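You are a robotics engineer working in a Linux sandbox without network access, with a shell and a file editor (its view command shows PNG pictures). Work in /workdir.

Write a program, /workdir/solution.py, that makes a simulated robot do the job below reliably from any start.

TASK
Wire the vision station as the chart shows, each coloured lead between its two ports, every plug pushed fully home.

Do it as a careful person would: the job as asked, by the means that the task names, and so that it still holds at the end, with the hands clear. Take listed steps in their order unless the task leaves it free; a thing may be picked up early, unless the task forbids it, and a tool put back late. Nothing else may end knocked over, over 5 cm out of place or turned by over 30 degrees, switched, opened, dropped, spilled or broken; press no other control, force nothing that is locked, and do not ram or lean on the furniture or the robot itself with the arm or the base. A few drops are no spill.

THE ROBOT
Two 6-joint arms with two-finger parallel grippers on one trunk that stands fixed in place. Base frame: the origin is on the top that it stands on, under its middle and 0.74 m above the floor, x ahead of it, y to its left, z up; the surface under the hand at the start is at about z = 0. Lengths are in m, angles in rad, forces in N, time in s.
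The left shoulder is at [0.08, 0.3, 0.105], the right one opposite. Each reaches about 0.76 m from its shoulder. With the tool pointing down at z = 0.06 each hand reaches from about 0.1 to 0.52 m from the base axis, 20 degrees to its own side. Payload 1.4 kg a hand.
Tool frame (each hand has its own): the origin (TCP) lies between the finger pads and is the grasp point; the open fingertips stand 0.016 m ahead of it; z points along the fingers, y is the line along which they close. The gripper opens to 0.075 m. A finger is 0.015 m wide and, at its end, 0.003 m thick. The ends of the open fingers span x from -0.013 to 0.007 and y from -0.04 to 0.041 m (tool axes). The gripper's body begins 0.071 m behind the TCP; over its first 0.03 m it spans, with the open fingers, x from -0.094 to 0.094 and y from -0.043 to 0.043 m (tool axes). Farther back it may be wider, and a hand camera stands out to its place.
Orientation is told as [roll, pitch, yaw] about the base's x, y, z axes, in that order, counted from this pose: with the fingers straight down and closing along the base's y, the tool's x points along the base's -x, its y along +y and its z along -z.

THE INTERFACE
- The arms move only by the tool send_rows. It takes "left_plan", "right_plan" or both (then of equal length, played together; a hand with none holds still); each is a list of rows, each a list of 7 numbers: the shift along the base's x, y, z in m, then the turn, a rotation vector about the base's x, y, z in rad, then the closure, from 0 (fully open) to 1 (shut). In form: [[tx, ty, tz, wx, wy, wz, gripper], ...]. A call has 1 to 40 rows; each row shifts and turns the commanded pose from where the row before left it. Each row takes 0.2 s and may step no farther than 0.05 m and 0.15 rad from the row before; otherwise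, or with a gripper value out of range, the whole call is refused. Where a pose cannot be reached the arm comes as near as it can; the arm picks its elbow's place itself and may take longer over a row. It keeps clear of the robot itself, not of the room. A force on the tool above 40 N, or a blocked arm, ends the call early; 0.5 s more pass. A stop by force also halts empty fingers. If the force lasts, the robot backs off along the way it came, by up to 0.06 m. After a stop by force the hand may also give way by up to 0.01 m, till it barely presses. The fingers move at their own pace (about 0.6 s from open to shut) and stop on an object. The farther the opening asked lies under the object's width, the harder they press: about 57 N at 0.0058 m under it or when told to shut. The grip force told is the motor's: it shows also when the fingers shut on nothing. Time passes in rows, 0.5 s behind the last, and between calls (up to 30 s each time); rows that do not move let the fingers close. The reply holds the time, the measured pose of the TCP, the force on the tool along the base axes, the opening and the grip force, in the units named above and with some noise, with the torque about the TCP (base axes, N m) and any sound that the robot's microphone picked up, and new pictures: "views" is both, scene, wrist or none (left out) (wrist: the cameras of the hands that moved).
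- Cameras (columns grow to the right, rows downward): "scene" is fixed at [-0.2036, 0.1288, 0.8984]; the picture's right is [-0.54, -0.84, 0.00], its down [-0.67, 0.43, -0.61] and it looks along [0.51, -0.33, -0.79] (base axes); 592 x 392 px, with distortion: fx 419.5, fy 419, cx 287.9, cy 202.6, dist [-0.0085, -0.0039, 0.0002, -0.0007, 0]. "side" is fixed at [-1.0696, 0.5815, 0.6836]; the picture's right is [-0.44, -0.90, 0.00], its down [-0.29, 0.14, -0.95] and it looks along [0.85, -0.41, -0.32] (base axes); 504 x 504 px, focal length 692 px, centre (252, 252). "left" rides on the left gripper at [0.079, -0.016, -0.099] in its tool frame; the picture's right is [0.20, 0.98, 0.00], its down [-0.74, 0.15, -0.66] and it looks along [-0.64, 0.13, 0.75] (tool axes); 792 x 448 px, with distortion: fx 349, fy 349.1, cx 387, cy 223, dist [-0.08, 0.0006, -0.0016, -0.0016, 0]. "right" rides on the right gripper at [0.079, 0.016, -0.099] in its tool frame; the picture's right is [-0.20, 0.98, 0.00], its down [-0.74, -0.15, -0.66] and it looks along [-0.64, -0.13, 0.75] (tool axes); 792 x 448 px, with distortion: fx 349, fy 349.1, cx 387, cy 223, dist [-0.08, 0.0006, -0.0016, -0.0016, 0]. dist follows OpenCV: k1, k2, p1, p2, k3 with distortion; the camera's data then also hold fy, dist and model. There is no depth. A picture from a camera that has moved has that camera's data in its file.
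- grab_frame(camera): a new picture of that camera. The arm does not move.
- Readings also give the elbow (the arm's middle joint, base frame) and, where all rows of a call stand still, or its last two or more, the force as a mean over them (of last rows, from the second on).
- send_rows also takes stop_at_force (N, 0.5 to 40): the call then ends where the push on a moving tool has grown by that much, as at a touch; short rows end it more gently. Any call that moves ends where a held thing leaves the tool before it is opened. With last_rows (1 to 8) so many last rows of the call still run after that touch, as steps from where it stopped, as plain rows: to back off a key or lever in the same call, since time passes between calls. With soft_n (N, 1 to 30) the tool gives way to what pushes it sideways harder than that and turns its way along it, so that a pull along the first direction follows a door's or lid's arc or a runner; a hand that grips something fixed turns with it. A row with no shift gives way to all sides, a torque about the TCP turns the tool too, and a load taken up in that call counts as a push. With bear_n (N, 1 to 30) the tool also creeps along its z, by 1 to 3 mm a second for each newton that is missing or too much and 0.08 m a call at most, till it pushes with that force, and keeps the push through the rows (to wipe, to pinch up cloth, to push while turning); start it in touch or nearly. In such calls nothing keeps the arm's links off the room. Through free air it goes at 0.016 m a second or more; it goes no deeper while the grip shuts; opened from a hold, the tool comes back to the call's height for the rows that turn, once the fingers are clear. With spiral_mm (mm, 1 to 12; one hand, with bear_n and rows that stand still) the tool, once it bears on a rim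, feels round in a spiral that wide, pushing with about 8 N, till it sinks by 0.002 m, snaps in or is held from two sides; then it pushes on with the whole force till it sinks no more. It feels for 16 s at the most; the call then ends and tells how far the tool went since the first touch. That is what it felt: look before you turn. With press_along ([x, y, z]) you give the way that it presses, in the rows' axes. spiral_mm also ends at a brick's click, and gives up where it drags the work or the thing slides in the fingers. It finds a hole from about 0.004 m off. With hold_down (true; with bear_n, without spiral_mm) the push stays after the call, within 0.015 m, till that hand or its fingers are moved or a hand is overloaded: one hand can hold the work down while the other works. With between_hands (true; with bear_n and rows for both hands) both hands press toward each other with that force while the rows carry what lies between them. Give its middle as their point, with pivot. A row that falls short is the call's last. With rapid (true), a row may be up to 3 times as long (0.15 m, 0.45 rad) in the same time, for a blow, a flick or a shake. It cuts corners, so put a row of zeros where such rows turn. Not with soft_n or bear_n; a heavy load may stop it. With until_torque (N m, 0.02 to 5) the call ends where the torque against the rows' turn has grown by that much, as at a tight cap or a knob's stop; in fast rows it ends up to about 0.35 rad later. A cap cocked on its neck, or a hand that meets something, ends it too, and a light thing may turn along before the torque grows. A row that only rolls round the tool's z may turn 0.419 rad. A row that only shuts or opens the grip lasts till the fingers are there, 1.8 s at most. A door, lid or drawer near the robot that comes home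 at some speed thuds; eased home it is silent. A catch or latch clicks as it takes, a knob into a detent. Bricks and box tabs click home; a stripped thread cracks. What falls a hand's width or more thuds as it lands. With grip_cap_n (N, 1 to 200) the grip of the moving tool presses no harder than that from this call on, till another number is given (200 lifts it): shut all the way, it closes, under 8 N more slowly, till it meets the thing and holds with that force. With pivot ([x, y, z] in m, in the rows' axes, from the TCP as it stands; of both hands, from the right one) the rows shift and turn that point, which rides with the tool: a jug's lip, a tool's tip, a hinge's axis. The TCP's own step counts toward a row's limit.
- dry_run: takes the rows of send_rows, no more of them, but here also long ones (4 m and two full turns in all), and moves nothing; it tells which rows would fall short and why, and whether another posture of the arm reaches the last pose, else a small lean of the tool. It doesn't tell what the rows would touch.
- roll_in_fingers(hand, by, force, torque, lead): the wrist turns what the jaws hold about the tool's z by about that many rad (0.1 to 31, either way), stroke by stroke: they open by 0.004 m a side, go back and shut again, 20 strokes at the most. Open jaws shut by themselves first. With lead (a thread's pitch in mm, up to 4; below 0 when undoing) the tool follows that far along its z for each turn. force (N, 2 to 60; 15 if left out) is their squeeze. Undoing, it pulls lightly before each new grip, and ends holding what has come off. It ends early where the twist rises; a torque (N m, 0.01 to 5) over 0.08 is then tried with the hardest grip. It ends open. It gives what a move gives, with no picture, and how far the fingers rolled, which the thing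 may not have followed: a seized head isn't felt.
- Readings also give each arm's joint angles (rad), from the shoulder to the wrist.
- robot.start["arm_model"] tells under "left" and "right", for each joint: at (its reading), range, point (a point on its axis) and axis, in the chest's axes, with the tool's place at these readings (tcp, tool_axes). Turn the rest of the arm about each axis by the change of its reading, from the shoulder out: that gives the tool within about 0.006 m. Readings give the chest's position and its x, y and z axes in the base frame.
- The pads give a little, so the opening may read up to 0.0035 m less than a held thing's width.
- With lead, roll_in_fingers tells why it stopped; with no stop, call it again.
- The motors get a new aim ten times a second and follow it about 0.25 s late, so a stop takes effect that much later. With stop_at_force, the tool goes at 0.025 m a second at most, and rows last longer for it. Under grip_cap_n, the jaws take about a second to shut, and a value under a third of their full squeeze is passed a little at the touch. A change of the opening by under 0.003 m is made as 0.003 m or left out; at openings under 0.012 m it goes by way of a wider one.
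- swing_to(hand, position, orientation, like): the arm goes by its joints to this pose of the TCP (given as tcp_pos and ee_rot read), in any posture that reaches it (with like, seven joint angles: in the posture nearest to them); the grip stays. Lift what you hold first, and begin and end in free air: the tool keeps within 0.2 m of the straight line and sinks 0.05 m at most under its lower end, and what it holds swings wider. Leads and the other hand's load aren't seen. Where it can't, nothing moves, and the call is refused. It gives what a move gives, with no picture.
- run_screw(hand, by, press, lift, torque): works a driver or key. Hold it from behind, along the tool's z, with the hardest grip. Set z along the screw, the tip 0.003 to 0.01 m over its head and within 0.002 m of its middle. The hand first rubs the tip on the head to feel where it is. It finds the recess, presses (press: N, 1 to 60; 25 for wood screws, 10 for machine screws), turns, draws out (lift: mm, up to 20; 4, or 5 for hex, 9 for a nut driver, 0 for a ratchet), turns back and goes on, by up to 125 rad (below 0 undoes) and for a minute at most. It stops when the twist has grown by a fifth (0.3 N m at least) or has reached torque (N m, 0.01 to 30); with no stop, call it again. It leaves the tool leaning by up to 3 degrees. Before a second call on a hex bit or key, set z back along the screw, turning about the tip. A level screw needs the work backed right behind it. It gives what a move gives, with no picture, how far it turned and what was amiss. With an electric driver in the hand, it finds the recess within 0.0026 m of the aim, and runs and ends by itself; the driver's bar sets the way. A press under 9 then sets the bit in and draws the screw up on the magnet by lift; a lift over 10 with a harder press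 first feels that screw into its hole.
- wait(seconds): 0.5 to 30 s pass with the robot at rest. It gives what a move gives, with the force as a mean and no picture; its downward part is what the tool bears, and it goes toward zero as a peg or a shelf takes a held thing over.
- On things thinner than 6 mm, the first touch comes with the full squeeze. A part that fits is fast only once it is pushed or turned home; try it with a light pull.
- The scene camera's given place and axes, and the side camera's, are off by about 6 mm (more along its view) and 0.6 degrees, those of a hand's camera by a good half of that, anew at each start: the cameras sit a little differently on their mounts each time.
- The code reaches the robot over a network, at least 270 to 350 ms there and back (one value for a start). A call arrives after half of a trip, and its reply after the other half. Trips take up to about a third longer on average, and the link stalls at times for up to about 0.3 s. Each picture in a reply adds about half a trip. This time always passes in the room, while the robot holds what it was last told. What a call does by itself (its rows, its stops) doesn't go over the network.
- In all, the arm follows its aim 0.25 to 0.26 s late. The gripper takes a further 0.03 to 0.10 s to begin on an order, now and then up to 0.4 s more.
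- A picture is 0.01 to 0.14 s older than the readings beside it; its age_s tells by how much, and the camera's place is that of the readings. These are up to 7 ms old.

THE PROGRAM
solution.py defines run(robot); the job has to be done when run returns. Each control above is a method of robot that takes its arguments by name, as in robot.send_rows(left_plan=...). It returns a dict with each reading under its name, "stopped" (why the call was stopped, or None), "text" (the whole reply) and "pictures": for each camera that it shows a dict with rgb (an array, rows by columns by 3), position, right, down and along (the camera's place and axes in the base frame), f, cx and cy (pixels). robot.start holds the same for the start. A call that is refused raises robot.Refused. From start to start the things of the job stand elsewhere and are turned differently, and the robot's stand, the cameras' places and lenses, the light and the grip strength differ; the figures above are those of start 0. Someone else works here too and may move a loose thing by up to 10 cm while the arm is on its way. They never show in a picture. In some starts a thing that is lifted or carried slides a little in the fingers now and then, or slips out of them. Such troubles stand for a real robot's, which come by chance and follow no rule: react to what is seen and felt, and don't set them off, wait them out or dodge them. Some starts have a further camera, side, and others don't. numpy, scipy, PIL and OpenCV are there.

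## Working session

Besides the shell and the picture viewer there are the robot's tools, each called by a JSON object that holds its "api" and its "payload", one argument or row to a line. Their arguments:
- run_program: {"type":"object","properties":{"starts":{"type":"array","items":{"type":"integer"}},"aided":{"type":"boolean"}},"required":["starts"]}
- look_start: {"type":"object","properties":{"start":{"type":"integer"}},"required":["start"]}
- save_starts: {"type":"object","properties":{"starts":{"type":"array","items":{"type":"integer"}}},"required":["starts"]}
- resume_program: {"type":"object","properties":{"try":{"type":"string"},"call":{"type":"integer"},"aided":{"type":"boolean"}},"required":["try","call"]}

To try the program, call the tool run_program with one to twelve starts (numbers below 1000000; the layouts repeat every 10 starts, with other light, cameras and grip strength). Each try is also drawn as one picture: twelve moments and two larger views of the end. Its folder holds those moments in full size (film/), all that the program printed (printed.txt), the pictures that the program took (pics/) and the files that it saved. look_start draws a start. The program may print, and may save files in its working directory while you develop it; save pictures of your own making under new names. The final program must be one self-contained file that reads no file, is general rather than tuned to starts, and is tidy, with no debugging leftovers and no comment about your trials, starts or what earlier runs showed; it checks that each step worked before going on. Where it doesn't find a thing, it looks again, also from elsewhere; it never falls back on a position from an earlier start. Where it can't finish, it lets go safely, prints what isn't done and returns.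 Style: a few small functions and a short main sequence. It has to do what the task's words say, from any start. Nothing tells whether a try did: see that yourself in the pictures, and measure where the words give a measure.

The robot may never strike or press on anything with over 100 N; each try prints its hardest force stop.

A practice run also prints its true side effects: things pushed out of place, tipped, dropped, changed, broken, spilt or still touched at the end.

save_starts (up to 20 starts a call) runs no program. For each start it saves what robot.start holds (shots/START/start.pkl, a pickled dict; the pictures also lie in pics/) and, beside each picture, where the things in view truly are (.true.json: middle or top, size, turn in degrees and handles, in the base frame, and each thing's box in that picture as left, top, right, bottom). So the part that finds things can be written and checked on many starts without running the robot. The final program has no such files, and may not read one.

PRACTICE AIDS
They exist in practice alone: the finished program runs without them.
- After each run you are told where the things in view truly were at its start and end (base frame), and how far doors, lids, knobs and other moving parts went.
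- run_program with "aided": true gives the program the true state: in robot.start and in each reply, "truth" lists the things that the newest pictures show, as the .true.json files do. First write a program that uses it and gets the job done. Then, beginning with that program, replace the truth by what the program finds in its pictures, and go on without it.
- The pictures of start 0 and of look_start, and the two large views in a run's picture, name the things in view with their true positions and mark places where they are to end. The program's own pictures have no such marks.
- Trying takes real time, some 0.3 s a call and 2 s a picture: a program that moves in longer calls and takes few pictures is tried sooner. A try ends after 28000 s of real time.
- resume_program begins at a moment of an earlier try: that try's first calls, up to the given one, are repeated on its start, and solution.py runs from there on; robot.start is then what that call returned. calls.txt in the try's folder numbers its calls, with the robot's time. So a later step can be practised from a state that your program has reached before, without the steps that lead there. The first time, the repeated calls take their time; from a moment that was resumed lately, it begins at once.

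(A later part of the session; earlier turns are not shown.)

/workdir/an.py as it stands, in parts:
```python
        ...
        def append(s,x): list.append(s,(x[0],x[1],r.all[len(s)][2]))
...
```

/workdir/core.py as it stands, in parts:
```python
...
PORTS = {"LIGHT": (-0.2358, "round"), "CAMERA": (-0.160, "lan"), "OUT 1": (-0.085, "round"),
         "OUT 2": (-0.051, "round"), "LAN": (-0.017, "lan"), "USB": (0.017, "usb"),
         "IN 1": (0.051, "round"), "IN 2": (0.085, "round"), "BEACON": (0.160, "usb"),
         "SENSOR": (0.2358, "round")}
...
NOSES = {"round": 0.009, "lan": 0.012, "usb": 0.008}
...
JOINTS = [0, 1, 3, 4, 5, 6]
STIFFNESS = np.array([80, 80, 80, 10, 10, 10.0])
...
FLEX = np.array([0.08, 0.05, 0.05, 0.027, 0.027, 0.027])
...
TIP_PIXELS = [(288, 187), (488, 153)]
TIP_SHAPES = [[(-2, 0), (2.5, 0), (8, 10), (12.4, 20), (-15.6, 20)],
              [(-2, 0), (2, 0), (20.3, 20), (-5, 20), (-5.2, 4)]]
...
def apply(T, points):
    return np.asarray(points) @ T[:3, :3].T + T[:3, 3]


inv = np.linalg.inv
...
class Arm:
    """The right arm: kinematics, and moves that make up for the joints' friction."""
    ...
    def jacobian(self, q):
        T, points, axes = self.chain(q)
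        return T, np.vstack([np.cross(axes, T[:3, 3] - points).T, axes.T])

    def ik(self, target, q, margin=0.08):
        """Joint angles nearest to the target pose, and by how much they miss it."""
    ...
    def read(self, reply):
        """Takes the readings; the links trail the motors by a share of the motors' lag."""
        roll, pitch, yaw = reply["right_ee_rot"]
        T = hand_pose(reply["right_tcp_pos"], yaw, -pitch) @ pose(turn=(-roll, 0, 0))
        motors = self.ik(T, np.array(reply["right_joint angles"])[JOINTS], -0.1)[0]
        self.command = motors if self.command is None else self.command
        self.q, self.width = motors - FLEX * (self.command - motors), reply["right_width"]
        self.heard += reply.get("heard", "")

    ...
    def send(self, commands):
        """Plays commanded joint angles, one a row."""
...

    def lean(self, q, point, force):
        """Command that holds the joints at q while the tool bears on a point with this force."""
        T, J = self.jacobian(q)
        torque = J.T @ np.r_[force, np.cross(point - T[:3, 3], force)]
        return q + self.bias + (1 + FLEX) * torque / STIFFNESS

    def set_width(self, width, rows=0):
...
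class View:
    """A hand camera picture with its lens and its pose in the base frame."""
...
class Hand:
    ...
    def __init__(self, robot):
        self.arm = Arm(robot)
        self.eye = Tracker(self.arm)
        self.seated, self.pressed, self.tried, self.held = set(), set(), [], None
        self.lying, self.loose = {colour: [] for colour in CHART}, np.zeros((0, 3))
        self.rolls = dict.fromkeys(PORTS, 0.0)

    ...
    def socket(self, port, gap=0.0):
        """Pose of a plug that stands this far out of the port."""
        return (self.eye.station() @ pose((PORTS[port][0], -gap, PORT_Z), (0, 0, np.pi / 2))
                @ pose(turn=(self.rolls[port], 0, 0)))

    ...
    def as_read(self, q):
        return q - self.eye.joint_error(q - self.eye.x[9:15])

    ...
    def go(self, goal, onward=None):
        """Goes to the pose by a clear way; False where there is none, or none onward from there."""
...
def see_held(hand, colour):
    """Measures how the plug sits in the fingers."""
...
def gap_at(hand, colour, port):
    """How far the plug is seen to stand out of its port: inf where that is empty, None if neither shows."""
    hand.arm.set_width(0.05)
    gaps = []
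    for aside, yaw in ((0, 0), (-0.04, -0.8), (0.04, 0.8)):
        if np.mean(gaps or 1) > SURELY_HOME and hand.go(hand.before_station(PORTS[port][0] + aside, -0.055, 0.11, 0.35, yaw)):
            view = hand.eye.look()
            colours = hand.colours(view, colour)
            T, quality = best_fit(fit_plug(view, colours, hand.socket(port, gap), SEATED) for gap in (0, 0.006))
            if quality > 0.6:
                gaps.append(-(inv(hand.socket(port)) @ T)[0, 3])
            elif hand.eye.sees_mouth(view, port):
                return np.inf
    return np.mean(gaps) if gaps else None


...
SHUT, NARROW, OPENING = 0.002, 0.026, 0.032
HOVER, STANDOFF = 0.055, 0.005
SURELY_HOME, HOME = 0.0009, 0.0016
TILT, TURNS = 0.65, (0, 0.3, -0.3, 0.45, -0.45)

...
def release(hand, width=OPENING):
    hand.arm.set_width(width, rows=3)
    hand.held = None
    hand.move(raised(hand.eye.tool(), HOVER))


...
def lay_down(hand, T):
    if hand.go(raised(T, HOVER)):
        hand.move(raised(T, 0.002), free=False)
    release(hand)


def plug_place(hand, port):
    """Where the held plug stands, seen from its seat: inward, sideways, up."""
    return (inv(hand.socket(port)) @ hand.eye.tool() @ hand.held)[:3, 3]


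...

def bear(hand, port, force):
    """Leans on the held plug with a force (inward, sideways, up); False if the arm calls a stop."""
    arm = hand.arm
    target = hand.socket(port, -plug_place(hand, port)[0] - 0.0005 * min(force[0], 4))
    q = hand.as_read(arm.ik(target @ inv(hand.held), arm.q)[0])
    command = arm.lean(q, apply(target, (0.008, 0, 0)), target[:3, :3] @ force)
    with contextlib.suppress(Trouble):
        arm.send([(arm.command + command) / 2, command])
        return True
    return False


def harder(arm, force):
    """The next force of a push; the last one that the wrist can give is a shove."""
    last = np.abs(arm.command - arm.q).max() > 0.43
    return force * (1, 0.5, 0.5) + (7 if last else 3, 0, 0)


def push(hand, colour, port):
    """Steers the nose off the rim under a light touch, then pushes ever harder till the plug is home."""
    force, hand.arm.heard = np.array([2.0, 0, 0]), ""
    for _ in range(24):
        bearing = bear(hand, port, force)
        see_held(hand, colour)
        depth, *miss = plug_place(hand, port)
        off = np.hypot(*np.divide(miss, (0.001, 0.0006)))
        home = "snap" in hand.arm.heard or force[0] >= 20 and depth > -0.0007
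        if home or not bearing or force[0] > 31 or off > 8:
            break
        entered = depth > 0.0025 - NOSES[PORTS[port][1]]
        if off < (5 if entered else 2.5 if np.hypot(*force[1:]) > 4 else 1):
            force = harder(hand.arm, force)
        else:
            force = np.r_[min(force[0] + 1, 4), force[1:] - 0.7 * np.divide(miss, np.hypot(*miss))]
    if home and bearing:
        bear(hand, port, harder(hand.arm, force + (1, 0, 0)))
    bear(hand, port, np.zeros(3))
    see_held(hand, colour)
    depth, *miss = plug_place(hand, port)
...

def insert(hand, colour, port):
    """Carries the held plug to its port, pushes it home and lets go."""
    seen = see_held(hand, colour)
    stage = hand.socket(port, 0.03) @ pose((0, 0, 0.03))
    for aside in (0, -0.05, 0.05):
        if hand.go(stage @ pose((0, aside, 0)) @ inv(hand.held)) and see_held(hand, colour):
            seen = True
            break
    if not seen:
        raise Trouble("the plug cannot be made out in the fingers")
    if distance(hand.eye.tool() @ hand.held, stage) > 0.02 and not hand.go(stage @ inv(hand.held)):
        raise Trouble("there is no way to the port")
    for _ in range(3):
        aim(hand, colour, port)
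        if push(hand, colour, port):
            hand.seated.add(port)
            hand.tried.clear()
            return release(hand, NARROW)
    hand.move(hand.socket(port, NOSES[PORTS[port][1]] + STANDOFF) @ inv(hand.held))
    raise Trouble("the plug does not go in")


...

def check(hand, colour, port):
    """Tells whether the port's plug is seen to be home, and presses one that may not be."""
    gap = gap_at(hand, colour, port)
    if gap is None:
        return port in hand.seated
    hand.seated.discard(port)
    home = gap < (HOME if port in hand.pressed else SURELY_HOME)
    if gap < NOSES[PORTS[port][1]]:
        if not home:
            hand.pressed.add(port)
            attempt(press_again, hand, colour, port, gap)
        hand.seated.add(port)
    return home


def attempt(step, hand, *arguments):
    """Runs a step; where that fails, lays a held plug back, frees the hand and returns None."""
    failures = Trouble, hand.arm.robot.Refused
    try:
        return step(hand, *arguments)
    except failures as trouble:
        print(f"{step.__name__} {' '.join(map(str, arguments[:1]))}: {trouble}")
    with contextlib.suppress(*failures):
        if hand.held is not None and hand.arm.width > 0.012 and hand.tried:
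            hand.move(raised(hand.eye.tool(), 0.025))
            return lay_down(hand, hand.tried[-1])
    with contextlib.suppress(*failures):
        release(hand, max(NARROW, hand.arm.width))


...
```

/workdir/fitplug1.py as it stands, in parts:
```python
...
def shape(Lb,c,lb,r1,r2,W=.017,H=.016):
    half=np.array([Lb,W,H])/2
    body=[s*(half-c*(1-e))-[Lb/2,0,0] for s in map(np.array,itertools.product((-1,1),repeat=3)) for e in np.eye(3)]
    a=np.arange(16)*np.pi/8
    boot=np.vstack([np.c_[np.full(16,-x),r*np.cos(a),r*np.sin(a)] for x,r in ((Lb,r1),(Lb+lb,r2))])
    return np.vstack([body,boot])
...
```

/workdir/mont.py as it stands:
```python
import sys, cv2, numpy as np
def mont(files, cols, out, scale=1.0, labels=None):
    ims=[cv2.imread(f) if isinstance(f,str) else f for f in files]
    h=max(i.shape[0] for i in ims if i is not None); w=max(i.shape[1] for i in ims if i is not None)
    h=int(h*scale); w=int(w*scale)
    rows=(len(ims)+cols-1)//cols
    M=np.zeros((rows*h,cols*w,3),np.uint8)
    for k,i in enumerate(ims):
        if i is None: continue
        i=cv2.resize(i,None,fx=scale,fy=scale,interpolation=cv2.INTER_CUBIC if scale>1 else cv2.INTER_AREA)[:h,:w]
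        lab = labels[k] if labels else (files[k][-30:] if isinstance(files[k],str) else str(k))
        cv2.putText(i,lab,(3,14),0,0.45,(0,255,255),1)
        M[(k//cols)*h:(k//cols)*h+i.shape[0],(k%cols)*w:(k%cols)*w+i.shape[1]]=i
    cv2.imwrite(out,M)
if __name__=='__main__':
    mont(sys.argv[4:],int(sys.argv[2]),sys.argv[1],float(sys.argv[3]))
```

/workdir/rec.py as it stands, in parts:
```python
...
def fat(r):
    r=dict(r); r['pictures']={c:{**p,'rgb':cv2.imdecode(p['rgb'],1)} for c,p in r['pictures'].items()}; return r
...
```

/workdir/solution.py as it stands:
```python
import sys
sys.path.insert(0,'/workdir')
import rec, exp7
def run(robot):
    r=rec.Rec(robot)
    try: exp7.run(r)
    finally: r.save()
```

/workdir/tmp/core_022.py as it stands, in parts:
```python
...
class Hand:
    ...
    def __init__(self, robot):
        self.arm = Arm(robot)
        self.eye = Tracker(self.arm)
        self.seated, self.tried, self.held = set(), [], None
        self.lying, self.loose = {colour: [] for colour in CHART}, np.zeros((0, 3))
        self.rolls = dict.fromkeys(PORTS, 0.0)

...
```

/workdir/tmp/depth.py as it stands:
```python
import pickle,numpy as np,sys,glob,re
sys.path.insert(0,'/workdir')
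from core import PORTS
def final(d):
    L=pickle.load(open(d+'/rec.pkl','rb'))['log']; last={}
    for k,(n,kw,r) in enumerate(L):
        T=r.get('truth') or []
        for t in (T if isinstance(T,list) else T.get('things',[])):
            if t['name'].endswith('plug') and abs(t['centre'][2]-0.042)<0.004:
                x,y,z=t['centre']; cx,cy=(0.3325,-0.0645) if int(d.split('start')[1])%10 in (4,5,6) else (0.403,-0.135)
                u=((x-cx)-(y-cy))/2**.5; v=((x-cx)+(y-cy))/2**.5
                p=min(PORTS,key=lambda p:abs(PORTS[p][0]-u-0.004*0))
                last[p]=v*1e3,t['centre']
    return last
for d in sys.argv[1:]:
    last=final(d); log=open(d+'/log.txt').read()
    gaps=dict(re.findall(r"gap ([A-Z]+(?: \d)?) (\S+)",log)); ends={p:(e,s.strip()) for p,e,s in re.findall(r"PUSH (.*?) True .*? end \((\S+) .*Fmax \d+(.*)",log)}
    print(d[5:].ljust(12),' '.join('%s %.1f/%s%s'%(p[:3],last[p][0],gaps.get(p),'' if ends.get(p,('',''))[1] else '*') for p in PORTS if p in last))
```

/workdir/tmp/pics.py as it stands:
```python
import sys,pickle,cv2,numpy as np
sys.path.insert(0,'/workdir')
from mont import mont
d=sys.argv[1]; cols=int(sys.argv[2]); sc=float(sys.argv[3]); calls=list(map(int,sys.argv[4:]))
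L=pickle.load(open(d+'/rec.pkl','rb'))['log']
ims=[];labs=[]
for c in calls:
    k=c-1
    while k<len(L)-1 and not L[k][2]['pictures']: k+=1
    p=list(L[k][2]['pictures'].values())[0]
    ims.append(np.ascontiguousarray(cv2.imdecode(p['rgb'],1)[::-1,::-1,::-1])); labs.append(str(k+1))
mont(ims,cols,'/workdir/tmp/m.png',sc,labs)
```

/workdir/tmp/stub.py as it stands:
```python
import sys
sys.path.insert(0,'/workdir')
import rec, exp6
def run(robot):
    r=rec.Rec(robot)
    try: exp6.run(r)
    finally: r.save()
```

```bash
cd /workdir; cat > exp7.py <<'E'
import pickle, numpy as np
def run(robot):
    def show(n,r): print(n,r['right_wrist_force'],r['right_joint angles'],r['right_tcp_pos'],r['stopped'])
    show('start',robot.start)
    robot.grab_frame(camera='right')
    show('wait',robot.wait(seconds=0.5))
    show('wait',robot.wait(seconds=1))
    g=0.65
    show('open',robot.send_rows(right_plan=[[0,0,0,0,0,0,g]]*3))
    show('up',robot.send_rows(right_plan=[[0,0,0.01,0,0,0,g]]*7+[[0,0,0,0,0,0,g]]))
    for s in (1,-1):
        a=np.array([-0.007,-0.007,0.0,0.04,-0.04,0,0])*s; z=np.r_[np.zeros(6),g]
        show('wiggle',robot.send_rows(right_plan=[list(map(float,z+a)),list(map(float,z)),list(map(float,z-a)),list(map(float,z))]))
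E
```

```text
(no output)
```

{"api": "resume_program", "payload": {
  "try": "025_start6",
  "call": 620
}}

```text
start 6: the program ran to its end; ended at 802 s after 7 calls; force stops 0; side effects: none; picture: runs/029_start6/film.png
truly, at the start (base frame, m): green lead middle [0.129, -0.108, 0.005]; green plug middle [0.235, -0.101, 0.008], turned -36.0 degrees; green plug middle [0.115, 0.006, 0.008], turned -36.0 degrees; red lead middle [-0.012, 0.105, 0.004]; red plug middle [0.095, 0.124, 0.008], turned -33.0 degrees; red plug middle [-0.039, 0.211, 0.008], turned -33.0 degrees; yellow lead middle [0.493, -0.385, 0.004]; yellow plug middle [0.493, -0.276, 0.008], turned -47.0 degrees; yellow plug middle [0.602, -0.392, 0.008], turned -47.0 degrees; blue lead middle [0.204, -0.158, 0.004]; blue plug middle [0.193, -0.05, 0.008], turned -40.0 degrees; blue plug middle [0.314, -0.154, 0.008], turned -42.0 degrees; wiring chart middle [0.547, 0.082, 0.191], turned -46.0 degrees
truly, at the end (base frame, m): green lead middle [0.23, -0.068, 0.035]; green plug middle [0.316, -0.056, 0.042], turned -45.0 degrees; green plug middle [0.215, 0.045, 0.042], turned -44.0 degrees; red lead middle [0.175, -0.017, 0.037]; red plug middle [0.289, -0.034, 0.042], turned -46.0 degrees; red plug middle [0.16, 0.097, 0.042], turned -45.0 degrees; yellow lead middle [0.378, -0.22, 0.034]; yellow plug middle [0.363, -0.106, 0.042], turned -43.0 degrees; yellow plug middle [0.493, -0.236, 0.042], turned -45.0 degrees; blue lead middle [0.328, -0.17, 0.031]; blue plug middle [0.337, -0.081, 0.042], turned -48.0 degrees; blue plug middle [0.439, -0.183, 0.042], turned -47.0 degrees; wiring chart middle [0.547, 0.082, 0.191], turned -46.0 degrees
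start [-23.3, -20.9, 2.4] [0.599, -0.106, 0.0, 2.4, 0.073, 1.415, -0.131] [0.3392, -0.0854, 0.0492] None
wait [0.7, 1.2, -2.3] [0.597, -0.106, 0.0, 2.398, 0.105, 1.422, -0.14] [0.3358, -0.0901, 0.0454] None
wait [0.6, 0.8, -3.1] [0.597, -0.106, 0.0, 2.398, 0.105, 1.422, -0.14] [0.3358, -0.0901, 0.0454] None
open [0.5, 0.2, -1.0] [0.597, -0.106, 0.0, 2.398, 0.099, 1.422, -0.14] [0.3365, -0.0892, 0.0464] None
up [0.5, 0.1, -1.1] [0.595, -0.195, 0.0, 2.197, 0.377, 1.421, -0.138] [0.3393, -0.088, 0.1128] None
wiggle [-0.7, -1.3, -0.7] [0.595, -0.209, 0.0, 2.194, 0.379, 1.414, -0.138] [0.3386, -0.0868, 0.1187] None
wiggle [1.1, 0.8, 0.9] [0.599, -0.19, 0.0, 2.175, 0.394, 1.417, -0.134] [0.3396, -0.0849, 0.1176] None
```

```bash
cd /workdir; python - <<'E'
s=open('core.py').read()
def rep(a,b):
    global s
    assert s.count(a)==1,(s.count(a),a)
    s=s.replace(a,b)
rep('''        motors = self.ik(T, np.array(reply["right_joint angles"])[JOINTS], -0.1)[0]
        self.command = motors if self.command is None else self.command
        self.q, self.width = motors - FLEX * (self.command - motors), reply["right_width"]
''','''        self.motors = self.ik(T, np.array(reply["right_joint angles"])[JOINTS], -0.1)[0]
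        self.command = self.motors if self.command is None else self.command
        self.q, self.width = self.motors - FLEX * (self.command - self.motors), reply["right_width"]
''')
rep('''    def lean(self, q, point, force):
        """Command that holds the joints at q while the tool bears on a point with this force."""
        T, J = self.jacobian(q)
        torque = J.T @ np.r_[force, np.cross(point - T[:3, 3], force)]
        return q + self.bias + (1 + FLEX) * torque / STIFFNESS
''','''    def strain(self):
        return np.abs(self.command - self.q).max()

    def lean(self, q, point, force):
        """Holds the joints at q while the tool bears on a point with this force; False if the arm gives up."""
        T, J = self.jacobian(q)
        torque = J.T @ np.r_[force, np.cross(point - T[:3, 3], force)]
        command = q + self.bias + (1 + FLEX) * torque / STIFFNESS
        try:
            self.send([(self.command + command) / 2, command])
        except Trouble:
            return False
        if self.strain() < 0.5:
            return True
        # Under such strain the robot may drop the command after the call, which only the force shows.
        reply = self.robot.wait(seconds=0.5)
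        bearing = np.linalg.norm(reply["right_wrist_force"]) > 12
        self.command = command if bearing else self.motors
        self.read(reply)
        return bearing
''')
a=s.index("def bear(hand"); b=s.index("def insert(hand")
s=s[:a]+'''def bear(hand, port, force):
    """Leans on the held plug with a force (inward, sideways, up); False if the arm gives up."""
    target = hand.socket(port, -plug_place(hand, port)[0] - 0.0005 * min(force[0], 4))
    q = hand.as_read(hand.arm.ik(target @ inv(hand.held), hand.arm.q)[0])
    return hand.arm.lean(q, apply(target, (0.008, 0, 0)), target[:3, :3] @ force)


def harder(arm, force):
    """The next force of a push; the last one that the wrist can give is a shove."""
    return force * (1, 0.5, 0.5) + (7 if arm.strain() > STRAINED else 3, 0, 0)


def push(hand, colour, port):
    """Steers the nose off the rim under a light touch, then pushes ever harder till the plug is home."""
    force, hand.arm.heard = np.array([2.0, 0, 0]), ""
    for _ in range(24):
        bearing = bear(hand, port, force)
        see_held(hand, colour)
        depth, *miss = plug_place(hand, port)
        off = np.hypot(*np.divide(miss, (0.001, 0.0006)))
        snapped = "snap" in hand.arm.heard
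        home = snapped or force[0] >= 20 and depth > -0.0007
        if home or not bearing or force[0] > 31 or off > 8:
            break
        entered = depth > 0.0025 - NOSES[PORTS[port][1]]
        if off < (5 if entered else 2.5 if np.hypot(*force[1:]) > 4 else 1):
            force = harder(hand.arm, force)
        else:
            force = np.r_[min(force[0] + 1, 4), force[1:] - 0.7 * np.divide(miss, np.hypot(*miss))]
    if home and bearing and not (snapped and hand.arm.strain() > STRAINED):
        bear(hand, port, harder(hand.arm, force))
    bear(hand, port, np.zeros(3))
    see_held(hand, colour)
    depth, *miss = plug_place(hand, port)
    return np.hypot(*miss) < 0.003 and depth > (-0.004 if home else -0.002)


'''+s[b:]
rep("SURELY_HOME, HOME = 0.0009, 0.0016\n","STRAINED = 0.43\n")
rep("self.seated, self.pressed, self.tried, self.held = set(), set(), [], None","self.seated, self.tried, self.held = set(), [], None")
rep("self.rolls = dict.fromkeys(PORTS, 0.0)","self.rolls, self.assured = dict.fromkeys(PORTS, 0.0), dict.fromkeys(PORTS, 0)")
rep('''            hand.seated.add(port)
            hand.tried.clear()
            return release(hand, NARROW)''','''            hand.seated.add(port)
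            hand.assured[port] = int("snap" in hand.arm.heard)
            hand.tried.clear()
            return release(hand, NARROW)''')
rep("if np.mean(gaps or 1) > SURELY_HOME and hand.go(","if hand.go(")
a=s.index("def check(hand"); b=s.index("def attempt(")
s=s[:a]+'''def check(hand, colour, port):
    """Tells whether the port's plug is seen to be home, and presses one that may not be.

    The gap that passes for an error of the camera grows with a snap that was heard and with each press.
    """
    gap = gap_at(hand, colour, port)
    if gap is None:
        return port in hand.seated
    hand.seated.discard(port)
    home = gap < min(0.0006 * hand.assured[port], 0.0015)
    if gap < NOSES[PORTS[port][1]]:
        if not home:
            hand.assured[port] += 1
            attempt(press_again, hand, colour, port, gap)
        hand.seated.add(port)
    return home


'''+s[b:]
open('core.py','w').write(s)
E
cp tmp/stub.py solution.py; python -c "import exp6"; grep -n "HOME" core.py
```

```text
(no output)
```

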